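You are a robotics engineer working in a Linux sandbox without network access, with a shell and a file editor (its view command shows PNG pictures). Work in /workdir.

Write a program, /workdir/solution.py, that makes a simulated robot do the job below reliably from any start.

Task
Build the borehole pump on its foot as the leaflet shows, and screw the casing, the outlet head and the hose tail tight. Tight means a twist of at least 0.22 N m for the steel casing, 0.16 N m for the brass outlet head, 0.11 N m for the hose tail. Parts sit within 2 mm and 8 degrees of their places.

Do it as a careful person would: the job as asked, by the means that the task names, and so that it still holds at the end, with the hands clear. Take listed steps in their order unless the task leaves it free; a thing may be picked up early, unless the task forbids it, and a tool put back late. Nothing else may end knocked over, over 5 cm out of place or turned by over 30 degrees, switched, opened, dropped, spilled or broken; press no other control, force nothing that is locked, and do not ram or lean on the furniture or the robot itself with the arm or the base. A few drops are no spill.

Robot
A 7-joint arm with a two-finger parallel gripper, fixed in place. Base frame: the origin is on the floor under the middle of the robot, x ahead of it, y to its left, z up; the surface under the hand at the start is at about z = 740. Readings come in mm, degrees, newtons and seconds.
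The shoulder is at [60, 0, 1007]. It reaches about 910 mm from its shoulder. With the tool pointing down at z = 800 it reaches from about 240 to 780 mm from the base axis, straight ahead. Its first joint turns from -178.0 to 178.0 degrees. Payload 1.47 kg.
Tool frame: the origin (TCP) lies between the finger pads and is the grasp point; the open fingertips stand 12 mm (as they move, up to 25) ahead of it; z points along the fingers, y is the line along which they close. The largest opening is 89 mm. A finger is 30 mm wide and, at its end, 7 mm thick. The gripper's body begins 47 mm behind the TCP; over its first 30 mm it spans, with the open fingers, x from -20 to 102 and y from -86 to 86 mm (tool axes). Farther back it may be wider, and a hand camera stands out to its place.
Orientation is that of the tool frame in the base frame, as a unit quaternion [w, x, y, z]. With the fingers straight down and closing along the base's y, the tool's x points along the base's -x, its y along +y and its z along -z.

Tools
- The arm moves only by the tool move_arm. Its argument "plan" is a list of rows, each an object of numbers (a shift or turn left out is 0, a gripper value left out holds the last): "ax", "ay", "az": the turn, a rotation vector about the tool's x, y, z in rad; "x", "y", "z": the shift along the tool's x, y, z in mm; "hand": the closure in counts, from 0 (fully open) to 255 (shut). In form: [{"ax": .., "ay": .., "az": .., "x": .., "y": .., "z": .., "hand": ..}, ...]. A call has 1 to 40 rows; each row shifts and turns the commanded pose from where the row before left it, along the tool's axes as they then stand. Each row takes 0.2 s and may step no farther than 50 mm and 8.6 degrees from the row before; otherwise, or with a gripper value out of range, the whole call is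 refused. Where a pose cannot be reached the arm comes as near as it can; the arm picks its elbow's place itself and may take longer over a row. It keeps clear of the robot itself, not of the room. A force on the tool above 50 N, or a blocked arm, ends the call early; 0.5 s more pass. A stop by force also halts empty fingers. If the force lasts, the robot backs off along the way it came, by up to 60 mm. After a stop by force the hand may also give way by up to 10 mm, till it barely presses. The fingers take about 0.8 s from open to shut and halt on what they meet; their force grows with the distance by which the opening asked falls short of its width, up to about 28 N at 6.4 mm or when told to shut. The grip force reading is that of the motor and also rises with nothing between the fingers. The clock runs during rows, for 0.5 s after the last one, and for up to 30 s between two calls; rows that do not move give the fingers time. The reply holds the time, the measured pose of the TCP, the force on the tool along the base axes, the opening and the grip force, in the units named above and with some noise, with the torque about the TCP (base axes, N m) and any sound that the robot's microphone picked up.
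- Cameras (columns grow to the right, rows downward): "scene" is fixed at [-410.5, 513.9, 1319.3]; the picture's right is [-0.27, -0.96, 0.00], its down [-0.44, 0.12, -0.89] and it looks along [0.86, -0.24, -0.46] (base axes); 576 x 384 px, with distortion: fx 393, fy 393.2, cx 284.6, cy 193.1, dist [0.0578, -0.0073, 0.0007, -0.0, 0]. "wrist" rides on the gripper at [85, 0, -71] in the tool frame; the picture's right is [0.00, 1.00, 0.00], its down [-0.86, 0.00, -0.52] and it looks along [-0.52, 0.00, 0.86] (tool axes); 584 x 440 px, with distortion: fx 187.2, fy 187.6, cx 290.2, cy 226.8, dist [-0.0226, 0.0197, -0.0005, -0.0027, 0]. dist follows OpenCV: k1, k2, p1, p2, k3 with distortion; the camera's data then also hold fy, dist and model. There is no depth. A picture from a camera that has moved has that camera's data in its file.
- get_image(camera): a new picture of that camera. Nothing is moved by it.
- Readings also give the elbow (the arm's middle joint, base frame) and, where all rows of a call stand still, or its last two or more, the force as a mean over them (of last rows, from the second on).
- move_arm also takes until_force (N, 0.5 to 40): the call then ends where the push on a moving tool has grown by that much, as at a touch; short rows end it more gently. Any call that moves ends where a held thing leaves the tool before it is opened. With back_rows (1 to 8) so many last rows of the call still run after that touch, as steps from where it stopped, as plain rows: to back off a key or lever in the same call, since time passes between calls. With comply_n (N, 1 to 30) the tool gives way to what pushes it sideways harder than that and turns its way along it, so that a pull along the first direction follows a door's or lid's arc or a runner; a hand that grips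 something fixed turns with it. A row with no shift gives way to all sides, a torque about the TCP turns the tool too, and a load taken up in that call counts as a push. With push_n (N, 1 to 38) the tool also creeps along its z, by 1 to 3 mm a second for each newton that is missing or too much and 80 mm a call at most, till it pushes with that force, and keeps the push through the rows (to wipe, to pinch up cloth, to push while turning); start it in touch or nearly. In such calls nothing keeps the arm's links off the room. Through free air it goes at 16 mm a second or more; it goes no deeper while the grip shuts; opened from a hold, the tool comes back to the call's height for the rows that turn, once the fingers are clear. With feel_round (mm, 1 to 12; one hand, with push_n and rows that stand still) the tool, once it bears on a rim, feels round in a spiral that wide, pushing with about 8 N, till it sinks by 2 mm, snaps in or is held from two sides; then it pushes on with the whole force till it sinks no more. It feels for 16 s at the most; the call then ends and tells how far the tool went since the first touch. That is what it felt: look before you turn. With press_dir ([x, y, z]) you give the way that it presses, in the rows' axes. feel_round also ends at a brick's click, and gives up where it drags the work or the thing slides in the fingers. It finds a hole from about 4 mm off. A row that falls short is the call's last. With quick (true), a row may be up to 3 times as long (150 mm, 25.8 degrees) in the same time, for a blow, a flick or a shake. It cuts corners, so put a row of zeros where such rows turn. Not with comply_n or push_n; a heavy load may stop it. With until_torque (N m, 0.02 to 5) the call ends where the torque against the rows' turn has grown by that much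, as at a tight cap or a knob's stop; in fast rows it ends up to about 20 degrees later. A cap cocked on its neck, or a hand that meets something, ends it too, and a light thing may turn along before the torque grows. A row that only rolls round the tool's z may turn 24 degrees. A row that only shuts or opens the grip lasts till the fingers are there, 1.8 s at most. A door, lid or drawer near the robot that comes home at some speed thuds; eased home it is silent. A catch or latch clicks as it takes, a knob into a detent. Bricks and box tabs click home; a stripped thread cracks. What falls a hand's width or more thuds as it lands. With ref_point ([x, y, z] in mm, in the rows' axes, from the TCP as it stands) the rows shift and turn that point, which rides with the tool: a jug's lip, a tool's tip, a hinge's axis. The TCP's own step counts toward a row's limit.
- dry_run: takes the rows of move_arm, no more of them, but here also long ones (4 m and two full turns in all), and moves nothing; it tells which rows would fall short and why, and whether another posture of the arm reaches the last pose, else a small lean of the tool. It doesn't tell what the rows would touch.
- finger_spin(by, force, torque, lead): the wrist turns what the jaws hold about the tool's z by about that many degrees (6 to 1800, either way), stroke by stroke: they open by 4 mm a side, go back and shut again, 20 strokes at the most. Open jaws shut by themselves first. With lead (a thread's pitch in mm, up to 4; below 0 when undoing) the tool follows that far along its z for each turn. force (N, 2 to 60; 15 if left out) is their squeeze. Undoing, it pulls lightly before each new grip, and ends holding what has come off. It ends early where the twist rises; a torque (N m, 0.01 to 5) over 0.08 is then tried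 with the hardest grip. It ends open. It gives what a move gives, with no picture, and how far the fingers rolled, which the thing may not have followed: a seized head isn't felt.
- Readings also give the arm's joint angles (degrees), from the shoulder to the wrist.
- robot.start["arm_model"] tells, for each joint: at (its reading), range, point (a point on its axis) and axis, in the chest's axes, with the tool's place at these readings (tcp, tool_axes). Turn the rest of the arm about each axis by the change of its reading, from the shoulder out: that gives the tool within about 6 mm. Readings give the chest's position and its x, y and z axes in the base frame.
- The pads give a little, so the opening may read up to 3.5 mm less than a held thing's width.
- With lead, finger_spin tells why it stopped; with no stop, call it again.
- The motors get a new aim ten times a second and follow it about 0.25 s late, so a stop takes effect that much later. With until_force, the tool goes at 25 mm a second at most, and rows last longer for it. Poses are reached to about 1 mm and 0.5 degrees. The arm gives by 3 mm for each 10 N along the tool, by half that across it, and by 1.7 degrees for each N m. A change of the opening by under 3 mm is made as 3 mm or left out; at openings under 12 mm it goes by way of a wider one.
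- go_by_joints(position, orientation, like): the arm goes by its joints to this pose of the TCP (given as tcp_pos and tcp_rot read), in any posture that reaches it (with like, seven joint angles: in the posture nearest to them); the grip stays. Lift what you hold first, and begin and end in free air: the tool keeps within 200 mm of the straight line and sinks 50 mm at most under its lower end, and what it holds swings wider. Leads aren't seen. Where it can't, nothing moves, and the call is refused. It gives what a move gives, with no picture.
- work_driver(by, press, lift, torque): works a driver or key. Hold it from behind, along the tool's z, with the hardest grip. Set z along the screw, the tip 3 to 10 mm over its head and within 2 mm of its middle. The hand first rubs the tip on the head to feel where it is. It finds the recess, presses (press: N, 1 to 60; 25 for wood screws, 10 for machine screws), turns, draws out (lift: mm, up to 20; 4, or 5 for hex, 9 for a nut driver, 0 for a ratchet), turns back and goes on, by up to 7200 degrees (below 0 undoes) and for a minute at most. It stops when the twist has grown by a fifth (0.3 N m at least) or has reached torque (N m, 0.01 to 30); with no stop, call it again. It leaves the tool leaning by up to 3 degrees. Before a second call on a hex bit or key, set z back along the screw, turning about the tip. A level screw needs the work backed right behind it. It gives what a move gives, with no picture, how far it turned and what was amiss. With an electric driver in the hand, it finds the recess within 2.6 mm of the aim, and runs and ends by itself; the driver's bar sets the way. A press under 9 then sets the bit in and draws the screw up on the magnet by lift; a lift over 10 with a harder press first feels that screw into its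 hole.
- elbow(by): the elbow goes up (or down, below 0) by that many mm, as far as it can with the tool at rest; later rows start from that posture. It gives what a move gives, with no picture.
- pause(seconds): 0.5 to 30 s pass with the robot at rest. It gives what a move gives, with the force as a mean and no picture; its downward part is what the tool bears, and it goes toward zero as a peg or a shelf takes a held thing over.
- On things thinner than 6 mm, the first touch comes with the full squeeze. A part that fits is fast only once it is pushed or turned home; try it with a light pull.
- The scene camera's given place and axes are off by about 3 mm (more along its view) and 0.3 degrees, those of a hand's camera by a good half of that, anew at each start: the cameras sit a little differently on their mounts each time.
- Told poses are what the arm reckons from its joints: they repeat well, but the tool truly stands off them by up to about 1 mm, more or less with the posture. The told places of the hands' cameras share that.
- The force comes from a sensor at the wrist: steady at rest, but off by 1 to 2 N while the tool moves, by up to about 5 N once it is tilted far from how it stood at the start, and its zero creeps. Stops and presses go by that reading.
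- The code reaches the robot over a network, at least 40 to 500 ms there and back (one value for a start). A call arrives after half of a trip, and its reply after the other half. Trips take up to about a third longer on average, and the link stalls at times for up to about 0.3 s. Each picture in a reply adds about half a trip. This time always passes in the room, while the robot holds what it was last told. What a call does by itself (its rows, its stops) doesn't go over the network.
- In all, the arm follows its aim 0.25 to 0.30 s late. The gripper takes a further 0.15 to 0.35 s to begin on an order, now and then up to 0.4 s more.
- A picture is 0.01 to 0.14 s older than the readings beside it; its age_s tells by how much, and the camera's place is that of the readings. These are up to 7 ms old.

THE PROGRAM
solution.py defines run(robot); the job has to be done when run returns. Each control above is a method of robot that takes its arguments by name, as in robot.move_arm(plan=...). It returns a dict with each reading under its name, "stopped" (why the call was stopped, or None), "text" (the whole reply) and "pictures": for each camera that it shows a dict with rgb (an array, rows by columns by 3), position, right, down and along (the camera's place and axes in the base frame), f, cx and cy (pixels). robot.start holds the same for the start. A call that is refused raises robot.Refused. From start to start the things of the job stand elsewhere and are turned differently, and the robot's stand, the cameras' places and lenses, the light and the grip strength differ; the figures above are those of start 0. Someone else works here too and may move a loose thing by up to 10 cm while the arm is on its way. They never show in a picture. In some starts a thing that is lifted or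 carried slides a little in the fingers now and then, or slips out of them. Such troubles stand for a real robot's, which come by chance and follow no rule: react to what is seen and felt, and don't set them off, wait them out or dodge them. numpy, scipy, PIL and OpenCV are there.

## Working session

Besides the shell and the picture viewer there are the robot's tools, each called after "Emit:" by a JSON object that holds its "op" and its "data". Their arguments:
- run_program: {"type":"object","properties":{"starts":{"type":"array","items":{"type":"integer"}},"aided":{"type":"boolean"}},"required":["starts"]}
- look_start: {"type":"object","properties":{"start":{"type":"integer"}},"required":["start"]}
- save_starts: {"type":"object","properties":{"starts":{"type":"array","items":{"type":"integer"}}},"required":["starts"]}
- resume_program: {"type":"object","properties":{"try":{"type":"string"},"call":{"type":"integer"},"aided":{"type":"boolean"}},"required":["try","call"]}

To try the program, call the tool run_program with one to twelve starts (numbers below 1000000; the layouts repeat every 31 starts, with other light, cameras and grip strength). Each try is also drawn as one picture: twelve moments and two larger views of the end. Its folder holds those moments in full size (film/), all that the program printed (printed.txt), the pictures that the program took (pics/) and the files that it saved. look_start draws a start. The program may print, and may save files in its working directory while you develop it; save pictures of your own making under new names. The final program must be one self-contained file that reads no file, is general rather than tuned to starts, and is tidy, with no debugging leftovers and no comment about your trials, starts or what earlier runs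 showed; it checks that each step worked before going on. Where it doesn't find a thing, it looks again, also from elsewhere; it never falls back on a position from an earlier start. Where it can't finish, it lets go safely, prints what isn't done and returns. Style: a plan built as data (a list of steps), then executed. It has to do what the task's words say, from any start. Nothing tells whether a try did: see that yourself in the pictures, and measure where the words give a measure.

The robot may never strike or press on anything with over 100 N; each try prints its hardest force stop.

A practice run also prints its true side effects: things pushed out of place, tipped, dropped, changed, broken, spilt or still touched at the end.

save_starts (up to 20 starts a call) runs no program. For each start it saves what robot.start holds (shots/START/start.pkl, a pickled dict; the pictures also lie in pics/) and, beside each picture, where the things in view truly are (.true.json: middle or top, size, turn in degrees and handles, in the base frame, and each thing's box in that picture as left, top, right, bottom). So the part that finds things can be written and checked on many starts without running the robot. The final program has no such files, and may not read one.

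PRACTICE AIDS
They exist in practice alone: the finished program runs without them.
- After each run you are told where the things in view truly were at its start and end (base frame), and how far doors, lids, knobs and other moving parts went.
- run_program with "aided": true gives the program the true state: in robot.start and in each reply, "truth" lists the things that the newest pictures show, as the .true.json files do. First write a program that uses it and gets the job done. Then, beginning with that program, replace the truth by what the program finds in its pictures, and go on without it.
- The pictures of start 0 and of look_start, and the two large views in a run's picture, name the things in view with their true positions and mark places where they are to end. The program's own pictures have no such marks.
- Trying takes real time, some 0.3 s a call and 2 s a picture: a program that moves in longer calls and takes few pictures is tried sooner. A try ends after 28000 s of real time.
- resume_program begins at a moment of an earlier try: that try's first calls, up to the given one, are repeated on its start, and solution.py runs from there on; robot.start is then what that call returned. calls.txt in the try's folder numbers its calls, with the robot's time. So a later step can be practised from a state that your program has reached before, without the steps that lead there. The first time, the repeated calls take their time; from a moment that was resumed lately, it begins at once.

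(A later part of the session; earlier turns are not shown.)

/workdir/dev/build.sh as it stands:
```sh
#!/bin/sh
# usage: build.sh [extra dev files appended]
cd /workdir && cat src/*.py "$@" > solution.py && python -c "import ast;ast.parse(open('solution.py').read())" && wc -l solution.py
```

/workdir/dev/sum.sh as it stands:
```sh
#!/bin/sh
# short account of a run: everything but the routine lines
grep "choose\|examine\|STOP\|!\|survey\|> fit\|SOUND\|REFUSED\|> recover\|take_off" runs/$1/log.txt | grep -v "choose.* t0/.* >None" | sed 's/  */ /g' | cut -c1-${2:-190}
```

View /workdir/start0/pics/000_wrist.png

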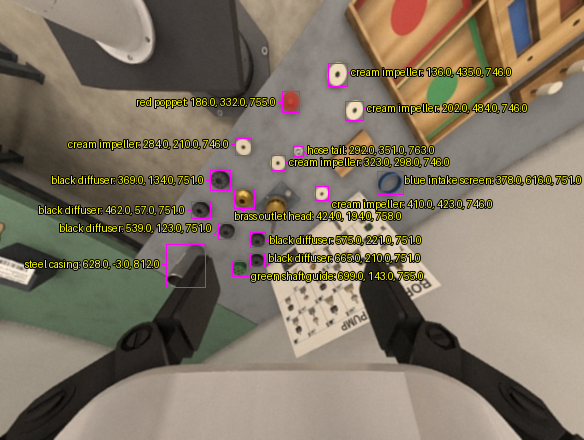

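View /workdir/tmp/leaf.png

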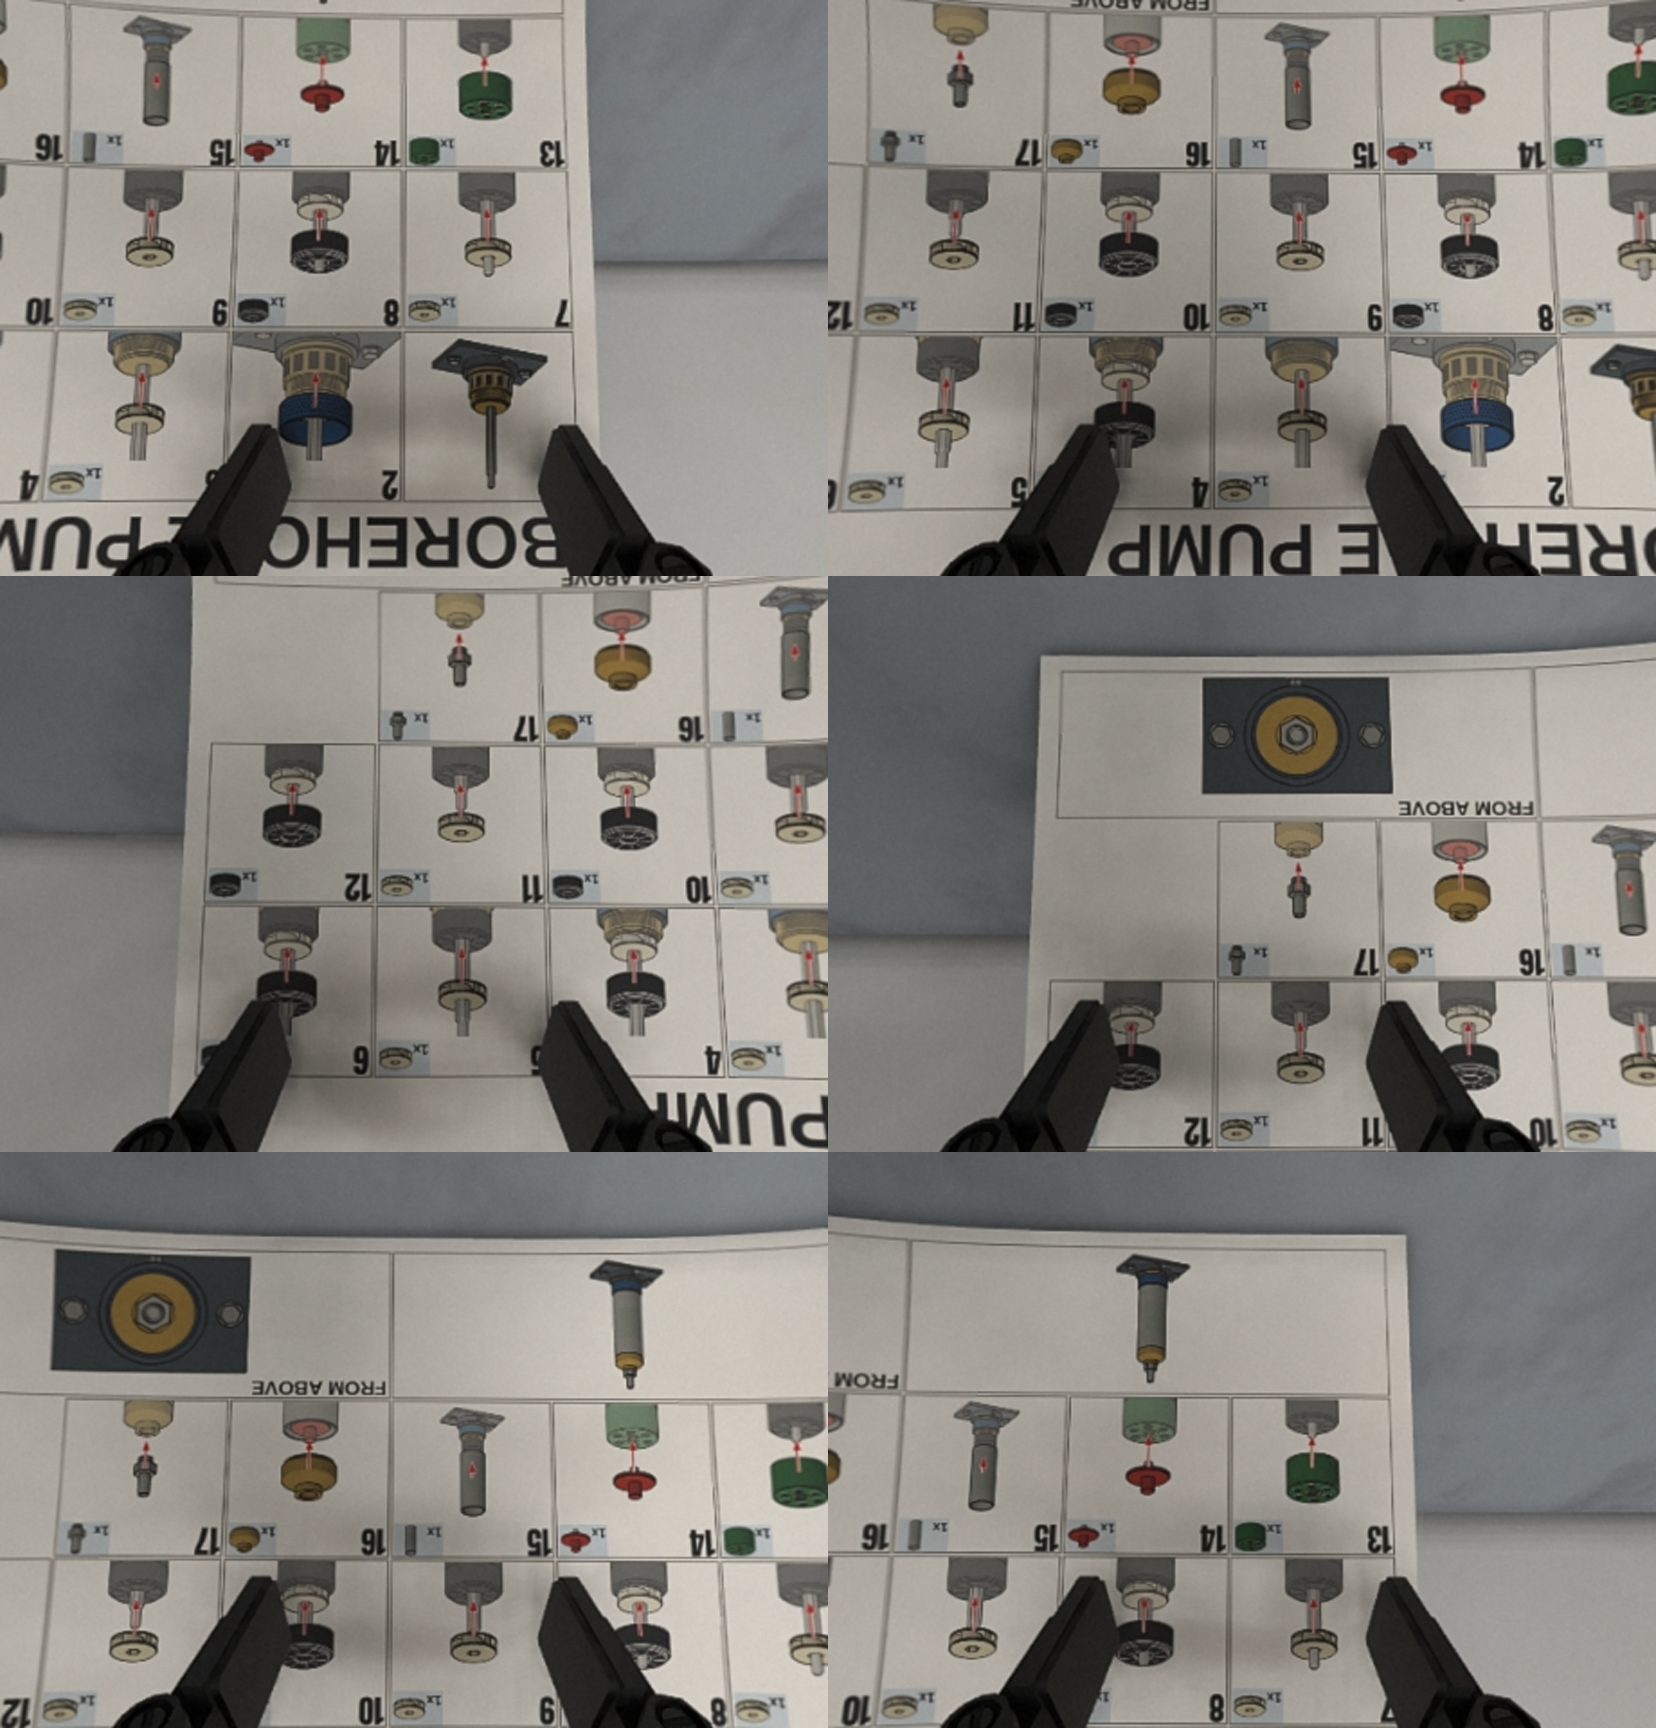

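```bash
cd /workdir && dev/build.sh && grep -n "truth\|open(\|pickle\|start [0-9]\|trial\|debug" solution.py | head; md5sum solution.py
```

```text
1723 solution.py
5a1d8bf659e7b4ff1b6663f2601f4905  solution.py
```

Emit:
{"op": "run_program", "data": {"starts": [310,311,312,313,314,315,316,317,318,319,320,321]}}

```text
start 310: the program ran to its end; ended at 1054 s after 426 calls; force stops 0; side effects: none; picture: runs/042_start310/film.png
truly, at the start (base frame, mm): blue intake screen middle [378.0, 616.0, 751.0], turned -134.0 degrees; cream impeller middle [202.0, 484.0, 746.0], turned 101.0 degrees; black diffuser middle [575.0, 221.0, 751.0], turned -35.0 degrees; cream impeller middle [284.0, 210.0, 746.0], turned 122.0 degrees; black diffuser middle [462.0, 57.0, 751.0], turned -15.0 degrees; cream impeller middle [136.0, 435.0, 746.0], turned -141.0 degrees; black diffuser middle [369.0, 134.0, 751.0], turned 161.0 degrees; cream impeller middle [323.0, 298.0, 746.0], turned 22.0 degrees; black diffuser middle [539.0, 123.0, 751.0], turned -67.0 degrees; cream impeller middle [410.0, 423.0, 746.0], turned -60.0 degrees; black diffuser middle [665.0, 210.0, 751.0], turned -48.0 degrees; green shaft guide middle [699.0, 143.0, 755.0], turned 118.0 degrees; red poppet middle [186.0, 332.0, 755.0], turned 1.0 degrees; steel casing middle [628.0, -3.0, 812.0], turned -3.0 degrees; brass outlet head middle [424.0, 194.0, 758.0], turned -146.0 degrees; hose tail middle [292.0, 351.0, 763.0], turned 134.0 degrees
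truly, at the end (base frame, mm): blue intake screen middle [446.0, 290.0, 779.0], turned -150.0 degrees; steel casing middle [445.0, 290.0, 864.0], turned 39.0 degrees; brass outlet head middle [445.0, 290.0, 948.0], turned -129.0 degrees; hose tail middle [445.0, 290.0, 980.0], turned 122.0 degrees; leaflet middle [622.0, 457.0, 873.0], turned -44.0 degrees; small drilled block middle [301.0, 491.0, 751.0], turned -45.0 degrees
The pump is built, and its three threads are tight.

start 311: the program ran to its end; ended at 1032 s after 429 calls; force stops 0; side effects: none; picture: runs/042_start311/film.png
truly, at the start (base frame, mm): blue intake screen middle [615.0, -20.0, 751.0], turned -179.0 degrees; cream impeller middle [632.0, 167.0, 746.0], turned 70.0 degrees; black diffuser middle [357.0, -69.0, 751.0], turned -123.0 degrees; cream impeller middle [383.0, 164.0, 746.0], turned 19.0 degrees; black diffuser middle [486.0, -127.0, 751.0], turned 7.0 degrees; cream impeller middle [456.0, 206.0, 746.0], turned 48.0 degrees; black diffuser middle [490.0, -208.0, 751.0], turned -136.0 degrees; cream impeller middle [638.0, 246.0, 746.0], turned 98.0 degrees; black diffuser middle [372.0, -262.0, 751.0], turned -165.0 degrees; cream impeller middle [375.0, 31.0, 746.0], turned -138.0 degrees; black diffuser middle [348.0, -158.0, 751.0], turned -70.0 degrees; green shaft guide middle [583.0, -229.0, 755.0], turned 51.0 degrees; red poppet middle [366.0, 238.0, 755.0], turned -14.0 degrees; steel casing middle [560.0, -327.0, 812.0], turned 4.0 degrees; brass outlet head middle [590.0, -105.0, 758.0], turned 65.0 degrees; hose tail middle [589.0, 375.0, 763.0], turned -6.0 degrees
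truly, at the end (base frame, mm): blue intake screen middle [520.0, 40.0, 779.0], turned 128.0 degrees; steel casing middle [520.0, 40.0, 864.0], turned 52.0 degrees; brass outlet head middle [520.0, 40.0, 948.0], turned 90.0 degrees; hose tail middle [520.0, 40.0, 980.0], turned -28.0 degrees; leaflet middle [784.0, 40.0, 873.0], turned -90.0 degrees; small drilled block middle [560.0, 285.0, 751.0], turned -90.0 degrees
The pump is built, and its three threads are tight.

start 312: the program ran to its end; ended at 1545 s after 651 calls; force stops 0; side effects: none; picture: runs/042_start312/film.png
truly, at the start (base frame, mm): blue intake screen middle [546.0, 527.0, 751.0], turned -72.0 degrees; cream impeller middle [438.0, 661.0, 746.0], turned -52.0 degrees; black diffuser middle [637.0, 463.0, 751.0], turned 160.0 degrees; cream impeller middle [428.0, 328.0, 746.0], turned -72.0 degrees; black diffuser middle [693.0, 139.0, 751.0], turned -98.0 degrees; cream impeller middle [280.0, 482.0, 746.0], turned -51.0 degrees; black diffuser middle [543.0, 168.0, 751.0], turned 75.0 degrees; cream impeller middle [366.0, 394.0, 746.0], turned -93.0 degrees; black diffuser middle [781.0, 336.0, 751.0], turned 57.0 degrees; cream impeller middle [461.0, 264.0, 746.0], turned 44.0 degrees; black diffuser middle [894.0, 249.0, 751.0], turned 89.0 degrees; green shaft guide middle [658.0, 318.0, 755.0], turned -176.0 degrees; red poppet middle [224.0, 539.0, 755.0], turned -131.0 degrees; steel casing middle [589.0, 253.0, 812.0], turned -105.0 degrees; brass outlet head middle [796.0, 182.0, 758.0], turned 142.0 degrees; hose tail middle [502.0, 335.0, 763.0], turned -139.0 degrees
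truly, at the end (base frame, mm): blue intake screen middle [551.0, 396.0, 779.0], turned -101.0 degrees; steel casing middle [552.0, 396.0, 864.0], turned -85.0 degrees; brass outlet head middle [552.0, 396.0, 948.0], turned -165.0 degrees; hose tail middle [552.0, 396.0, 980.0], turned -130.0 degrees; leaflet middle [738.0, 582.0, 873.0], turned -45.0 degrees; small drilled block middle [407.0, 598.0, 751.0], turned -45.0 degrees
Trouble fitting the poppet: stopped in row 4: the held thing left the tool; the commanded pose is now the measured one
Trouble fitting the outlet head: stopped in row 7: the held thing left the tool; the commanded pose is now the measured one
The pump is built, and its three threads are tight.

start 313: the program ran to its end; ended at 1046 s after 420 calls; force stops 0; side effects: none; picture: runs/042_start313/film.png
truly, at the start (base frame, mm): blue intake screen middle [425.0, 230.0, 751.0], turned 12.0 degrees; cream impeller middle [418.0, 438.0, 746.0], turned -47.0 degrees; black diffuser middle [681.0, 94.0, 751.0], turned -48.0 degrees; cream impeller middle [352.0, 412.0, 746.0], turned -121.0 degrees; black diffuser middle [504.0, 181.0, 751.0], turned 79.0 degrees; cream impeller middle [530.0, 419.0, 746.0], turned 164.0 degrees; black diffuser middle [583.0, -9.0, 751.0], turned -114.0 degrees; cream impeller middle [220.0, 346.0, 746.0], turned -24.0 degrees; black diffuser middle [657.0, 166.0, 751.0], turned -44.0 degrees; cream impeller middle [427.0, 542.0, 746.0], turned -42.0 degrees; black diffuser middle [560.0, 238.0, 751.0], turned 41.0 degrees; green shaft guide middle [608.0, 346.0, 755.0], turned 57.0 degrees; red poppet middle [466.0, 486.0, 755.0], turned -96.0 degrees; steel casing middle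 [832.0, 196.0, 812.0], turned -5.0 degrees; brass outlet head middle [733.0, 229.0, 758.0], turned -163.0 degrees; hose tail middle [173.0, 433.0, 763.0], turned -41.0 degrees
truly, at the end (base frame, mm): blue intake screen middle [481.0, 326.0, 779.0], turned 17.0 degrees; steel casing middle [481.0, 325.0, 864.0], turned 20.0 degrees; brass outlet head middle [481.0, 325.0, 948.0], turned -145.0 degrees; hose tail middle [481.0, 325.0, 980.0], turned -72.0 degrees; leaflet middle [667.0, 512.0, 873.0], turned -45.0 degrees; small drilled block middle [336.0, 527.0, 751.0], turned -45.0 degrees
The pump is built, and its three threads are tight.

start 314: the program ran to its end; ended at 1104 s after 435 calls; force stops 0; side effects: none; picture: runs/042_start314/film.png
truly, at the start (base frame, mm): blue intake screen middle [401.0, 440.0, 751.0], turned -56.0 degrees; cream impeller middle [385.0, 162.0, 746.0], turned -130.0 degrees; black diffuser middle [646.0, 242.0, 751.0], turned -64.0 degrees; cream impeller middle [185.0, 476.0, 746.0], turned 45.0 degrees; black diffuser middle [656.0, 93.0, 751.0], turned -170.0 degrees; cream impeller middle [218.0, 308.0, 746.0], turned -94.0 degrees; black diffuser middle [348.0, 322.0, 751.0], turned -61.0 degrees; cream impeller middle [268.0, 403.0, 746.0], turned 171.0 degrees; black diffuser middle [319.0, 206.0, 751.0], turned 174.0 degrees; cream impeller middle [486.0, 382.0, 746.0], turned 139.0 degrees; black diffuser middle [721.0, 201.0, 751.0], turned -48.0 degrees; green shaft guide middle [563.0, 43.0, 755.0], turned 123.0 degrees; red poppet middle [533.0, 332.0, 755.0], turned 114.0 degrees; steel casing middle [624.0, -53.0, 812.0], turned 6.0 degrees; brass outlet head middle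 [550.0, 174.0, 758.0], turned 80.0 degrees; hose tail middle [156.0, 494.0, 763.0], turned -91.0 degrees
truly, at the end (base frame, mm): blue intake screen middle [446.0, 290.0, 779.0], turned -115.0 degrees; steel casing middle [445.0, 290.0, 864.0], turned 52.0 degrees; brass outlet head middle [445.0, 290.0, 948.0], turned 103.0 degrees; hose tail middle [445.0, 290.0, 980.0], turned -125.0 degrees; leaflet middle [632.0, 476.0, 873.0], turned -45.0 degrees; small drilled block middle [301.0, 491.0, 751.0], turned -45.0 degrees
The pump is built, and its three threads are tight.

start 315: the program ran to its end; ended at 1197 s after 501 calls; force stops 0; side effects: none; picture: runs/042_start315/film.png
truly, at the start (base frame, mm): blue intake screen middle [460.0, 422.0, 751.0], turned -64.0 degrees; cream impeller middle [633.0, 212.0, 746.0], turned 151.0 degrees; black diffuser middle [642.0, 105.0, 751.0], turned 133.0 degrees; cream impeller middle [574.0, 375.0, 746.0], turned 108.0 degrees; black diffuser middle [639.0, -84.0, 751.0], turned -4.0 degrees; cream impeller middle [378.0, 317.0, 746.0], turned -6.0 degrees; black diffuser middle [412.0, 157.0, 751.0], turned -163.0 degrees; cream impeller middle [606.0, 303.0, 746.0], turned -5.0 degrees; black diffuser middle [694.0, -9.0, 751.0], turned 118.0 degrees; cream impeller middle [296.0, 461.0, 746.0], turned 108.0 degrees; black diffuser middle [455.0, 228.0, 751.0], turned 53.0 degrees; green shaft guide middle [765.0, 32.0, 755.0], turned 20.0 degrees; red poppet middle [314.0, 372.0, 755.0], turned 69.0 degrees; steel casing middle [710.0, 168.0, 812.0], turned 87.0 degrees; brass outlet head middle [553.0, 78.0, 758.0], turned -140.0 degrees; hose tail middle [517.0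, 183.0, 763.0], turned 142.0 degrees
truly, at the end (base frame, mm): blue intake screen middle [516.0, 290.0, 779.0], turned -127.0 degrees; steel casing middle [516.0, 290.0, 864.0], turned 121.0 degrees; brass outlet head middle [516.0, 290.0, 948.0], turned -108.0 degrees; hose tail middle [516.0, 290.0, 980.0], turned 160.0 degrees; leaflet middle [699.0, 463.0, 873.0], turned -46.0 degrees; small drilled block middle [371.0, 491.0, 751.0], turned -45.0 degrees
Trouble fitting the diffuser: the fingers did not close on the diffuser
The pump is built, and its three threads are tight.

start 316: the program ran to its end; ended at 1124 s after 442 calls; force stops 0; side effects: none; picture: runs/042_start316/film.png
truly, at the start (base frame, mm): blue intake screen middle [616.0, 421.0, 751.0], turned 35.0 degrees; cream impeller middle [351.0, 405.0, 746.0], turned 86.0 degrees; black diffuser middle [731.0, 11.0, 751.0], turned -18.0 degrees; cream impeller middle [449.0, 603.0, 746.0], turned 59.0 degrees; black diffuser middle [585.0, 71.0, 751.0], turned -28.0 degrees; cream impeller middle [286.0, 363.0, 746.0], turned 14.0 degrees; black diffuser middle [668.0, 147.0, 751.0], turned -154.0 degrees; cream impeller middle [531.0, 591.0, 746.0], turned 28.0 degrees; black diffuser middle [580.0, 202.0, 751.0], turned -96.0 degrees; cream impeller middle [494.0, 148.0, 746.0], turned -114.0 degrees; black diffuser middle [424.0, 236.0, 751.0], turned 144.0 degrees; green shaft guide middle [762.0, 236.0, 755.0], turned -90.0 degrees; red poppet middle [485.0, 280.0, 755.0], turned -125.0 degrees; steel casing middle [690.0, 324.0, 812.0], turned -74.0 degrees; brass outlet head middle [828.0, 130.0, 758.0], turned -139.0 degrees; hose tail middle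 [547.0, 393.0, 763.0], turned -129.0 degrees
truly, at the end (base frame, mm): blue intake screen middle [587.0, 290.0, 779.0], turned 27.0 degrees; steel casing middle [587.0, 290.0, 864.0], turned -99.0 degrees; brass outlet head middle [587.0, 290.0, 948.0], turned -100.0 degrees; hose tail middle [587.0, 290.0, 980.0], turned -132.0 degrees; leaflet middle [773.0, 476.0, 873.0], turned -45.0 degrees; small drilled block middle [442.0, 491.0, 751.0], turned -45.0 degrees
Looking from where the arm has got to: the arm fell short
Looking on for the foot: the foot's bolts and shaft do not show where they should
The pump is built, and its three threads are tight.

start 317: the program ran to its end; ended at 1031 s after 425 calls; force stops 0; side effects: none; picture: runs/042_start317/film.png
truly, at the start (base frame, mm): blue intake screen middle [378.0, 269.0, 751.0], turned 48.0 degrees; cream impeller middle [255.0, 409.0, 746.0], turned -179.0 degrees; black diffuser middle [491.0, 113.0, 751.0], turned -30.0 degrees; cream impeller middle [150.0, 444.0, 746.0], turned -123.0 degrees; black diffuser middle [781.0, 152.0, 751.0], turned -139.0 degrees; cream impeller middle [187.0, 500.0, 746.0], turned 70.0 degrees; black diffuser middle [530.0, 209.0, 751.0], turned -39.0 degrees; cream impeller middle [325.0, 442.0, 746.0], turned -50.0 degrees; black diffuser middle [528.0, 413.0, 751.0], turned -25.0 degrees; cream impeller middle [393.0, 725.0, 746.0], turned 4.0 degrees; black diffuser middle [659.0, 150.0, 751.0], turned -91.0 degrees; green shaft guide middle [567.0, 326.0, 755.0], turned 30.0 degrees; red poppet middle [337.0, 346.0, 755.0], turned 39.0 degrees; steel casing middle [580.0, 57.0, 812.0], turned 60.0 degrees; brass outlet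 head middle [627.0, 238.0, 758.0], turned -55.0 degrees; hose tail middle [404.0, 464.0, 763.0], turned 118.0 degrees
truly, at the end (base frame, mm): blue intake screen middle [445.0, 360.0, 779.0], turned 51.0 degrees; steel casing middle [445.0, 361.0, 864.0], turned 100.0 degrees; brass outlet head middle [445.0, 361.0, 948.0], turned -27.0 degrees; hose tail middle [445.0, 361.0, 980.0], turned 116.0 degrees; leaflet middle [620.0, 537.0, 873.0], turned -45.0 degrees; small drilled block middle [301.0, 562.0, 751.0], turned -45.0 degrees
The pump is built, and its three threads are tight.

start 318: the program ran to its end; ended at 1358 s after 562 calls; force stops 0; side effects: none; picture: runs/042_start318/film.png
truly, at the start (base frame, mm): blue intake screen middle [497.0, 522.0, 751.0], turned 81.0 degrees; cream impeller middle [339.0, 453.0, 746.0], turned 12.0 degrees; black diffuser middle [479.0, 212.0, 751.0], turned -59.0 degrees; cream impeller middle [457.0, 696.0, 746.0], turned 152.0 degrees; black diffuser middle [630.0, 434.0, 751.0], turned -23.0 degrees; cream impeller middle [261.0, 499.0, 746.0], turned -38.0 degrees; black diffuser middle [635.0, 319.0, 751.0], turned 2.0 degrees; cream impeller middle [504.0, 627.0, 746.0], turned 127.0 degrees; black diffuser middle [712.0, 378.0, 751.0], turned -57.0 degrees; cream impeller middle [432.0, 329.0, 746.0], turned -43.0 degrees; black diffuser middle [760.0, 124.0, 751.0], turned 65.0 degrees; green shaft guide middle [532.0, 283.0, 755.0], turned -7.0 degrees; red poppet middle [407.0, 480.0, 755.0], turned 52.0 degrees; steel casing middle [814.0, 283.0, 812.0], turned -97.0 degrees; brass outlet head middle [635.0, 164.0, 758.0], turned -35.0 degrees; hose tail middle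 [450.0, 424.0, 763.0], turned -21.0 degrees
truly, at the end (base frame, mm): blue intake screen middle [552.0, 396.0, 779.0], turned 99.0 degrees; steel casing middle [552.0, 396.0, 864.0], turned -73.0 degrees; brass outlet head middle [552.0, 396.0, 948.0], turned -3.0 degrees; hose tail middle [552.0, 396.0, 980.0], turned -26.0 degrees; leaflet middle [738.0, 582.0, 873.0], turned -45.0 degrees; small drilled block middle [407.0, 598.0, 751.0], turned -45.0 degrees
Trouble fitting the casing: stopped in row 5: the held thing left the tool; the commanded pose is now the measured one
Trouble fitting the casing: no casing is in sight
The pump is built, and its three threads are tight.

start 319: the program ran to its end; ended at 1105 s after 452 calls; force stops 0; side effects: none; picture: runs/042_start319/film.png
truly, at the start (base frame, mm): blue intake screen middle [187.0, 404.0, 751.0], turned 22.0 degrees; cream impeller middle [415.0, 216.0, 746.0], turned -125.0 degrees; black diffuser middle [360.0, 264.0, 751.0], turned -141.0 degrees; cream impeller middle [480.0, 460.0, 746.0], turned 30.0 degrees; black diffuser middle [679.0, 185.0, 751.0], turned 27.0 degrees; cream impeller middle [321.0, 345.0, 746.0], turned -129.0 degrees; black diffuser middle [817.0, 133.0, 751.0], turned 100.0 degrees; cream impeller middle [415.0, 547.0, 746.0], turned -71.0 degrees; black diffuser middle [582.0, 354.0, 751.0], turned -53.0 degrees; cream impeller middle [475.0, 185.0, 746.0], turned -61.0 degrees; black diffuser middle [839.0, 295.0, 751.0], turned 10.0 degrees; green shaft guide middle [561.0, 224.0, 755.0], turned -77.0 degrees; red poppet middle [376.0, 418.0, 755.0], turned -89.0 degrees; steel casing middle [659.0, 28.0, 812.0], turned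 -53.0 degrees; brass outlet head middle [572.0, 95.0, 758.0], turned -163.0 degrees; hose tail middle [441.0, 474.0, 763.0], turned 161.0 degrees
truly, at the end (base frame, mm): blue intake screen middle [481.0, 325.0, 779.0], turned -12.0 degrees; steel casing middle [481.0, 325.0, 864.0], turned -14.0 degrees; brass outlet head middle [481.0, 325.0, 948.0], turned -128.0 degrees; hose tail middle [481.0, 325.0, 980.0], turned -171.0 degrees; leaflet middle [634.0, 545.0, 873.0], turned -45.0 degrees; small drilled block middle [336.0, 527.0, 751.0], turned -45.0 degrees
The pump is built, and its three threads are tight.

start 320: the program ran to its end; ended at 1299 s after 480 calls; force stops 0; side effects: none; picture: runs/042_start320/film.png
truly, at the start (base frame, mm): blue intake screen middle [485.0, 515.0, 751.0], turned -37.0 degrees; cream impeller middle [434.0, 318.0, 746.0], turned 49.0 degrees; black diffuser middle [618.0, 127.0, 751.0], turned -47.0 degrees; cream impeller middle [417.0, 442.0, 746.0], turned 62.0 degrees; black diffuser middle [460.0, 235.0, 751.0], turned 155.0 degrees; cream impeller middle [265.0, 326.0, 746.0], turned -39.0 degrees; black diffuser middle [682.0, 321.0, 751.0], turned 62.0 degrees; cream impeller middle [561.0, 189.0, 746.0], turned 134.0 degrees; black diffuser middle [350.0, 357.0, 751.0], turned 111.0 degrees; cream impeller middle [400.0, 632.0, 746.0], turned 46.0 degrees; black diffuser middle [539.0, 92.0, 751.0], turned 28.0 degrees; green shaft guide middle [586.0, 267.0, 755.0], turned -131.0 degrees; red poppet middle [282.0, 427.0, 755.0], turned -156.0 degrees; steel casing middle [780.0, 248.0, 812.0], turned 137.0 degrees; brass outlet head middle [837.0, 120.0, 758.0],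 turned 122.0 degrees; hose tail middle [322.0, 535.0, 763.0], turned 75.0 degrees
truly, at the end (base frame, mm): blue intake screen middle [517.0, 360.0, 779.0], turned -49.0 degrees; steel casing middle [516.0, 361.0, 864.0], turned 172.0 degrees; brass outlet head middle [516.0, 361.0, 948.0], turned 160.0 degrees; hose tail middle [516.0, 361.0, 980.0], turned -2.0 degrees; leaflet middle [673.0, 546.0, 873.0], turned -47.0 degrees; small drilled block middle [371.0, 562.0, 751.0], turned -45.0 degrees
The pump is built, and its three threads are tight.

start 321: the program ran to its end; ended at 1435 s after 627 calls; force stops 0; side effects: none; picture: runs/042_start321/film.png
truly, at the start (base frame, mm): blue intake screen middle [424.0, 238.0, 751.0], turned -39.0 degrees; cream impeller middle [502.0, 185.0, 746.0], turned 32.0 degrees; black diffuser middle [444.0, 149.0, 751.0], turned -53.0 degrees; cream impeller middle [331.0, 399.0, 746.0], turned 59.0 degrees; black diffuser middle [718.0, 218.0, 751.0], turned 129.0 degrees; cream impeller middle [317.0, 282.0, 746.0], turned -16.0 degrees; black diffuser middle [569.0, 101.0, 751.0], turned 33.0 degrees; cream impeller middle [352.0, 206.0, 746.0], turned -25.0 degrees; black diffuser middle [660.0, 166.0, 751.0], turned 0.0 degrees; cream impeller middle [644.0, 13.0, 746.0], turned 11.0 degrees; black diffuser middle [554.0, 367.0, 751.0], turned -13.0 degrees; green shaft guide middle [833.0, 112.0, 755.0], turned 110.0 degrees; red poppet middle [395.0, 325.0, 755.0], turned 101.0 degrees; steel casing middle [677.0, 293.0, 812.0], turned -118.0 degrees; brass outlet head middle [762.0, 60.0, 758.0], turned -70.0 degrees; hose tail middle [496.0, 328.0, 763.0], turned 123.0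 degrees
truly, at the end (base frame, mm): blue intake screen middle [587.0, 219.0, 779.0], turned -59.0 degrees; steel casing middle [587.0, 219.0, 864.0], turned -92.0 degrees; brass outlet head middle [587.0, 219.0, 948.0], turned -91.0 degrees; hose tail middle [587.0, 219.0, 980.0], turned 116.0 degrees; leaflet middle [773.0, 406.0, 873.0], turned -45.0 degrees; small drilled block middle [442.0, 421.0, 751.0], turned -45.0 degrees
Trouble fitting the impeller: the fingers did not close on the impeller
Looking from where the arm has got to: a pose is out of reach
Looking from where the arm has got to: a pose is out of reach
Trouble fitting the diffuser: the fingers met something on their way down to the diffuser
Trouble fitting the outlet head: stopped in row 5: the held thing left the tool; the commanded pose is now the measured one
The pump is built, and its three threads are tight.
```

```bash
cd /workdir && cp solution.py tmp/solution_042.py; ls runs/042_start321/film runs/042_start321; cat > tmp/endcheck.py <<'E'
import sys,glob,cv2,numpy as np
tiles=[]
for d in sorted(glob.glob('runs/'+sys.argv[1]+'*')):
    fs=sorted(glob.glob(d+'/film/*'))
    a,b=cv2.imread(fs[0]),cv2.imread(fs[-1])
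    diff=np.abs(cv2.GaussianBlur(a,(0,0),1).astype(int)-cv2.GaussianBlur(b,(0,0),1)).max(axis=2)
    t=b.copy(); t[diff>35]=(0.45*t[diff>35]+0.55*np.array([255,0,255])).astype(np.uint8)
    t=cv2.resize(t,(432,288),interpolation=cv2.INTER_AREA); cv2.putText(t,d.split('start')[1],(4,16),0,.55,(0,0,0),2); tiles.append(t)
tiles+=[0*tiles[0]]*(-len(tiles)%3)
cv2.imwrite('tmp/a.png',np.vstack([np.hstack(tiles[i:i+3]) for i in range(0,len(tiles),3)]))
E
python tmp/endcheck.py 042
```

```text
runs/042_start321:
calls.txt
film
film.png
pics
printed.txt
solution.py

runs/042_start321/film:
00_0s.png
01_37s.png
02_97s.png
03_144s.png
04_201s.png
05_298s.png
06_473s.png
07_657s.png
08_858s.png
09_1068s.png
10_1266s.png
11_1435s.png
```

View /workdir/tmp/a.png

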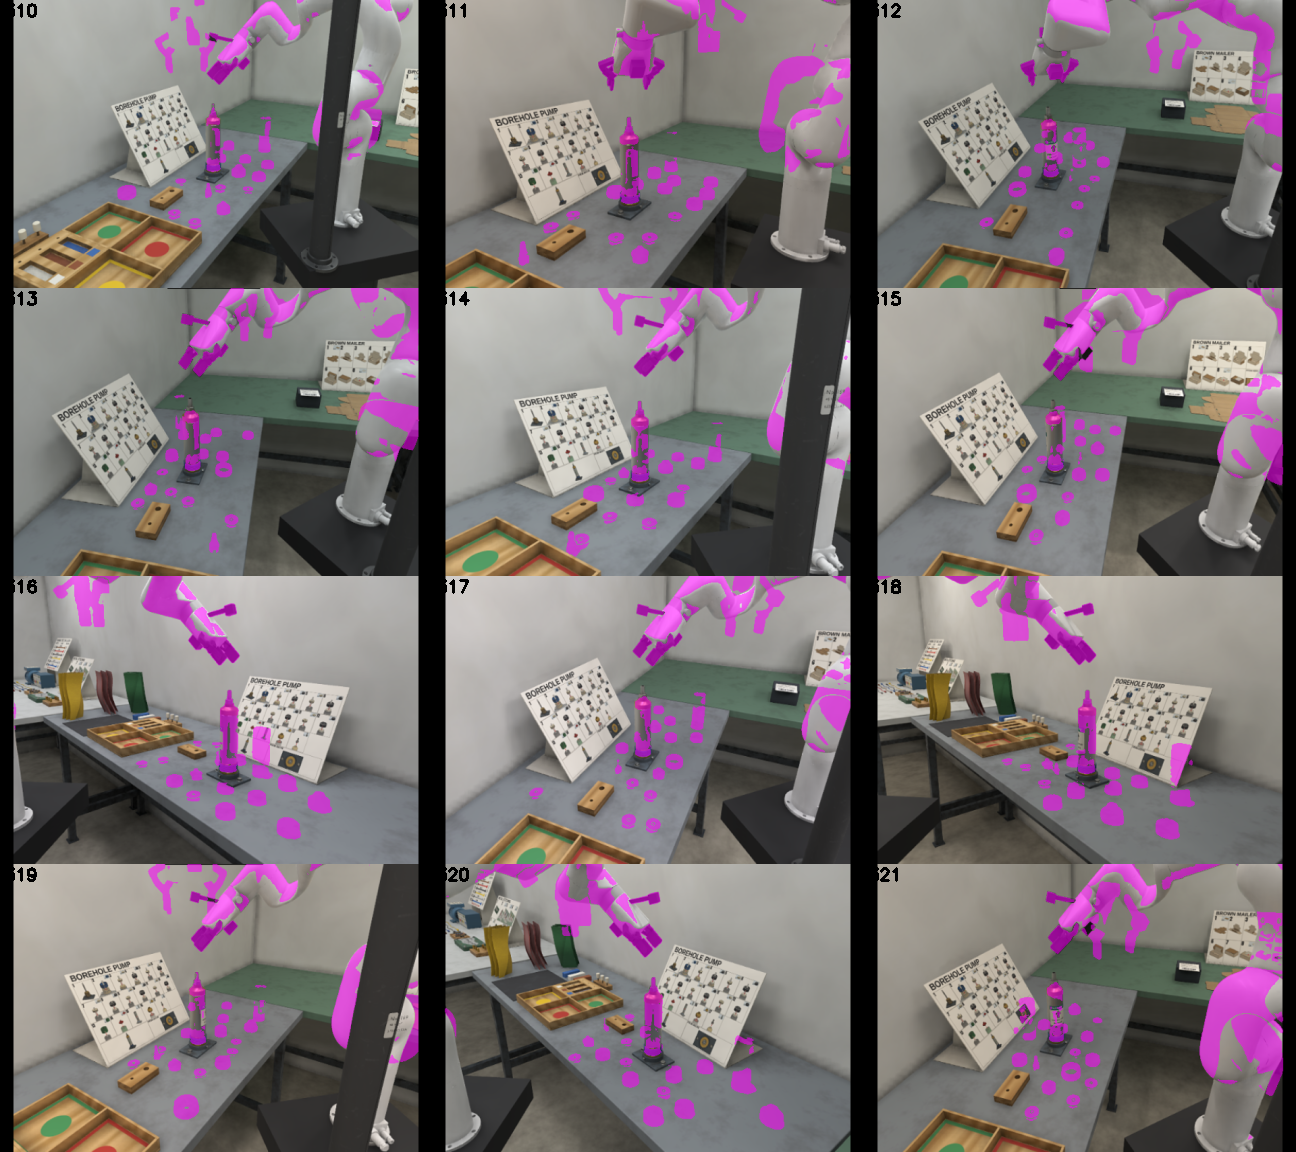

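```bash
cd /workdir && dev/build.sh dev/trace.py; head -12 runs/042_start316/calls.txt | cut -c1-220
```

```text
1808 solution.py
1 3.5 s move_arm
2 5.0 s elbow
3 7.9 s move_arm
4 9.1 s elbow
5 10.0 s move_arm
6 10.2 s get_image
7 11.9 s move_arm
8 14.0 s go_by_joints
9 15.2 s move_arm
10 15.3 s get_image
11 16.9 s move_arm
12 17.8 s go_by_joints
```

Emit:
{"op": "run_program", "data": {"starts": [316,318,321], "aided": true}}

```text
start 316: the program ran to its end; ended at 1165 s after 469 calls; force stops 0; side effects: none; picture: runs/043_start316/film.png
truly, at the start (base frame, mm): blue intake screen middle [616.0, 421.0, 751.0], turned 35.0 degrees; cream impeller middle [351.0, 405.0, 746.0], turned 86.0 degrees; black diffuser middle [731.0, 11.0, 751.0], turned -18.0 degrees; cream impeller middle [449.0, 603.0, 746.0], turned 59.0 degrees; black diffuser middle [585.0, 71.0, 751.0], turned -28.0 degrees; cream impeller middle [286.0, 363.0, 746.0], turned 14.0 degrees; black diffuser middle [668.0, 147.0, 751.0], turned -154.0 degrees; cream impeller middle [531.0, 591.0, 746.0], turned 28.0 degrees; black diffuser middle [580.0, 202.0, 751.0], turned -96.0 degrees; cream impeller middle [494.0, 148.0, 746.0], turned -114.0 degrees; black diffuser middle [424.0, 236.0, 751.0], turned 144.0 degrees; green shaft guide middle [762.0, 236.0, 755.0], turned -90.0 degrees; red poppet middle [485.0, 280.0, 755.0], turned -125.0 degrees; steel casing middle [690.0, 324.0, 812.0], turned -74.0 degrees; brass outlet head middle [828.0, 130.0, 758.0], turned -139.0 degrees; hose tail middle [547.0, 393.0, 763.0], turned -129.0 degrees
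truly, at the end (base frame, mm): blue intake screen middle [586.0, 290.0, 779.0], turned 27.0 degrees; steel casing middle [587.0, 290.0, 864.0], turned -96.0 degrees; brass outlet head middle [587.0, 290.0, 948.0], turned -124.0 degrees; hose tail middle [587.0, 290.0, 980.0], turned -132.0 degrees; leaflet middle [773.0, 476.0, 873.0], turned -45.0 degrees; small drilled block middle [442.0, 491.0, 751.0], turned -45.0 degrees
Looking from where the arm has got to: the arm fell short
Looking on for the foot: the foot's bolts and shaft do not show where they should
leaflet [772. 478.]
The pump is built, and its three threads are tight.
calls 469 real 853 s

start 318: the program ran to its end; ended at 1099 s after 450 calls; force stops 0; side effects: none; picture: runs/043_start318/film.png
truly, at the start (base frame, mm): blue intake screen middle [497.0, 522.0, 751.0], turned 81.0 degrees; cream impeller middle [339.0, 453.0, 746.0], turned 12.0 degrees; black diffuser middle [479.0, 212.0, 751.0], turned -59.0 degrees; cream impeller middle [457.0, 696.0, 746.0], turned 152.0 degrees; black diffuser middle [630.0, 434.0, 751.0], turned -23.0 degrees; cream impeller middle [261.0, 499.0, 746.0], turned -38.0 degrees; black diffuser middle [635.0, 319.0, 751.0], turned 2.0 degrees; cream impeller middle [504.0, 627.0, 746.0], turned 127.0 degrees; black diffuser middle [712.0, 378.0, 751.0], turned -57.0 degrees; cream impeller middle [432.0, 329.0, 746.0], turned -43.0 degrees; black diffuser middle [760.0, 124.0, 751.0], turned 65.0 degrees; green shaft guide middle [532.0, 283.0, 755.0], turned -7.0 degrees; red poppet middle [407.0, 480.0, 755.0], turned 52.0 degrees; steel casing middle [814.0, 283.0, 812.0], turned -97.0 degrees; brass outlet head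 middle [635.0, 164.0, 758.0], turned -35.0 degrees; hose tail middle [450.0, 424.0, 763.0], turned -21.0 degrees
truly, at the end (base frame, mm): blue intake screen middle [552.0, 396.0, 779.0], turned 99.0 degrees; steel casing middle [552.0, 396.0, 864.0], turned -68.0 degrees; brass outlet head middle [552.0, 396.0, 948.0], turned -4.0 degrees; hose tail middle [552.0, 396.0, 980.0], turned -27.0 degrees; leaflet middle [738.0, 582.0, 873.0], turned -45.0 degrees; small drilled block middle [407.0, 598.0, 751.0], turned -45.0 degrees
leaflet [737. 584.]
The pump is built, and its three threads are tight.
calls 450 real 873 s

start 321: the program ran to its end; ended at 1309 s after 572 calls; force stops 0; side effects: none; picture: runs/043_start321/film.png
truly, at the start (base frame, mm): blue intake screen middle [424.0, 238.0, 751.0], turned -39.0 degrees; cream impeller middle [502.0, 185.0, 746.0], turned 32.0 degrees; black diffuser middle [444.0, 149.0, 751.0], turned -53.0 degrees; cream impeller middle [331.0, 399.0, 746.0], turned 59.0 degrees; black diffuser middle [718.0, 218.0, 751.0], turned 129.0 degrees; cream impeller middle [317.0, 282.0, 746.0], turned -16.0 degrees; black diffuser middle [569.0, 101.0, 751.0], turned 33.0 degrees; cream impeller middle [352.0, 206.0, 746.0], turned -25.0 degrees; black diffuser middle [660.0, 166.0, 751.0], turned 0.0 degrees; cream impeller middle [644.0, 13.0, 746.0], turned 11.0 degrees; black diffuser middle [554.0, 367.0, 751.0], turned -13.0 degrees; green shaft guide middle [833.0, 112.0, 755.0], turned 110.0 degrees; red poppet middle [395.0, 325.0, 755.0], turned 101.0 degrees; steel casing middle [677.0, 293.0, 812.0], turned -118.0 degrees; brass outlet head middle [762.0, 60.0, 758.0],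 turned -70.0 degrees; hose tail middle [496.0, 328.0, 763.0], turned 123.0 degrees
truly, at the end (base frame, mm): blue intake screen middle [587.0, 220.0, 779.0], turned -59.0 degrees; steel casing middle [587.0, 219.0, 864.0], turned -97.0 degrees; brass outlet head middle [587.0, 219.0, 948.0], turned -52.0 degrees; hose tail middle [587.0, 219.0, 980.0], turned 118.0 degrees; leaflet middle [773.0, 406.0, 873.0], turned -45.0 degrees; small drilled block middle [442.0, 421.0, 751.0], turned -45.0 degrees
leaflet [774. 405.]
Trouble fitting the shaft guide: stopped in row 6: the held thing left the tool; the commanded pose is now the measured one
Trouble fitting the shaft guide: no shaft guide is in sight
Looking from where the arm has got to: a pose is out of reach
Looking from where the arm has got to: a pose is out of reach
Trouble fitting the casing: no casing is in sight
The pump is built, and its three threads are tight.
calls 572 real 1007 s
```

```bash
cd /workdir && dev/sum.sh 043_start321 175 | grep -v "> fit\|STOP finger\|torque grew"; echo; head -8 runs/043_start316/log.txt | cut -c1-200; head -7 runs/043_start316/full.txt | cut -c1-260
```

```text
55 examine(poppet[394.9 325. 755. ] t0/0) -> poppet[394. 324.9 755. ] t0/0 [('d poppet', [395.0, 325.0, 755.0], 101.0, 0)]
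73 examine(tail[496.6 328.3 763. ] t0/0) -> tail[496.1 327.7 763. ] t0/0 [('ose tail', [496.0, 328.0, 763.0], 123.0, 0)]
73 survey() -> None 16 parts ()
279 STOP move_arm stopped in row 6: the held thing left the tool; the commanded pose is now the measured one
279 ! carry: Trouble('stopped in row 6: the held thing left the tool; the commanded pose is now the measured one')
279 ! fit: Trouble('stopped in row 6: the held thing left the tool; the commanded pose is now the measured one')
279 > recover (shaft guide@159)
301 examine(guide[518.5 105.8 749. ] t0/132) -> None []
301 ! choose: Trouble('no shaft guide is in sight')
301 ! fit: Trouble('no shaft guide is in sight')
301 > recover (shaft guide@159)
349 examine(poppet[395.4 324.4 755. ] t0/0) -> poppet[393.9 324.9 755. ] t0/0 [('d poppet', [395.0, 325.0, 755.0], 101.0, 0)]
362 examine(casing[1184.6 181.5 767.5] t90/135) -> None []
379 examine(tail[496.5 327.4 763. ] t0/0) -> tail[496. 327.6 763. ] t0/0 [('ose tail', [496.0, 328.0, 763.0], 123.0, 0)]
379 survey() -> None 4 parts ()
419 ! choose: Trouble('no casing is in sight')
419 ! fit: Trouble('no casing is in sight')
419 > recover (casing@52)
469 examine(tail[495.8 327.7 763.8] t32/120) -> tail[495.8 327.4 763. ] t0/0 [('ose tail', [496.0, 328.0, 763.0], 123.0, 0)]
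469 survey() -> None 3 parts ()

1   REFUSED go_by_joints {'position': [101.13106343081873, 3.4019897404589585, 1095.0], 'like': [-74.74609773099648, -63.797931876439975, -0.001819700091360205, 139.89011107455295, 10.304135510866349,
20   find_foot() -> None [586.7 289.4 740. ] 45.00 [-0.7  1.4  1.2 -0.2  0.1 -0. ]
45   rims casing[684.2 321.9 812. ] t0/0 moved [4.4 0.8 0. ] share 0.00 tilt 0.0
45   rims casing[684.2 321.9 812. ] t0/0 moved [ 6.1  1.9 -0. ] share 0.89 tilt 0.0
45   rims casing[684.2 321.9 812. ] t0/0 moved [ 4.3 -0.7  0. ] share 0.38 tilt 0.0
45   rims casing[684.2 321.9 812. ] t0/0 moved [5.1 2.5 0. ] share 0.87 tilt 0.0
45   rims casing[684.2 321.9 812. ] t0/0 moved [ 6.1  1.5 -0.1] share 0.94 tilt 0.0
45   rims casing[684.2 321.9 812. ] t0/0 moved [-0. -0. -0.] share 0.00 tilt 0.0
2 move_arm t: 3.4 | tcp_pos: [267.7, 61.4, 1130.9] | force: [0.3, -0.1, -0.4] | wrist_torque: [0.02, 0.07, 0.0] | opening: 89.0 | finger_force: 0.0 | joint angles: [49.2, -48.1, -25.6, 123.9, -2.9, 105.1, -104.7]
3 elbow t: 4.9 | tcp_pos: [267.7, 61.6, 1131.1] | force: [0.3, 0.0, -0.1] | wrist_torque: [0.01, 0.06, 0.01] | opening: 89.0 | finger_force: 0.0 | joint angles: [15.0, -40.6, -7.7, 123.6, 8.5, 106.3, -125.0] | out of reach, approached as far as the arm can: ro
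4 move_arm t: 7.8 | tcp_pos: [101.2, 3.4, 1094.9] | force: [0.0, 0.1, -0.1] | wrist_torque: [0.01, 0.01, 0.0] | opening: 89.0 | finger_force: 0.0 | joint angles: [-15.6, -76.5, -21.9, 142.8, 11.4, 124.6, -105.3]
5 elbow t: 9.1 | tcp_pos: [101.4, 3.1, 1095.1] | force: [0.1, -0.2, 0.2] | wrist_torque: [0.01, 0.02, 0.01] | opening: 89.0 | finger_force: 0.1 | joint angles: [-32.5, -70.4, -17.0, 141.9, 12.3, 128.0, -121.8] | out of reach, approached as far as the arm can: 
6 move_arm t: 10.0 | tcp_pos: [101.2, 3.2, 1082.5] | force: [0.1, 0.0, -0.1] | wrist_torque: [0.01, 0.02, 0.01] | opening: 89.0 | finger_force: 0.0 | joint angles: [-33.5, -71.4, -17.2, 144.3, 11.5, 127.1, -123.0] | out of reach, approached as far as the arm c
7 get_image taken
8 move_arm t: 11.8 | tcp_pos: [130.3, -82.2, 1094.6] | force: [0.2, 0.1, 0.0] | wrist_torque: [-0.02, 0.03, 0.01] | opening: 89.0 | finger_force: 0.1 | joint angles: [-26.6, -54.8, -26.0, 134.5, 4.3, 119.9, -128.9]
```

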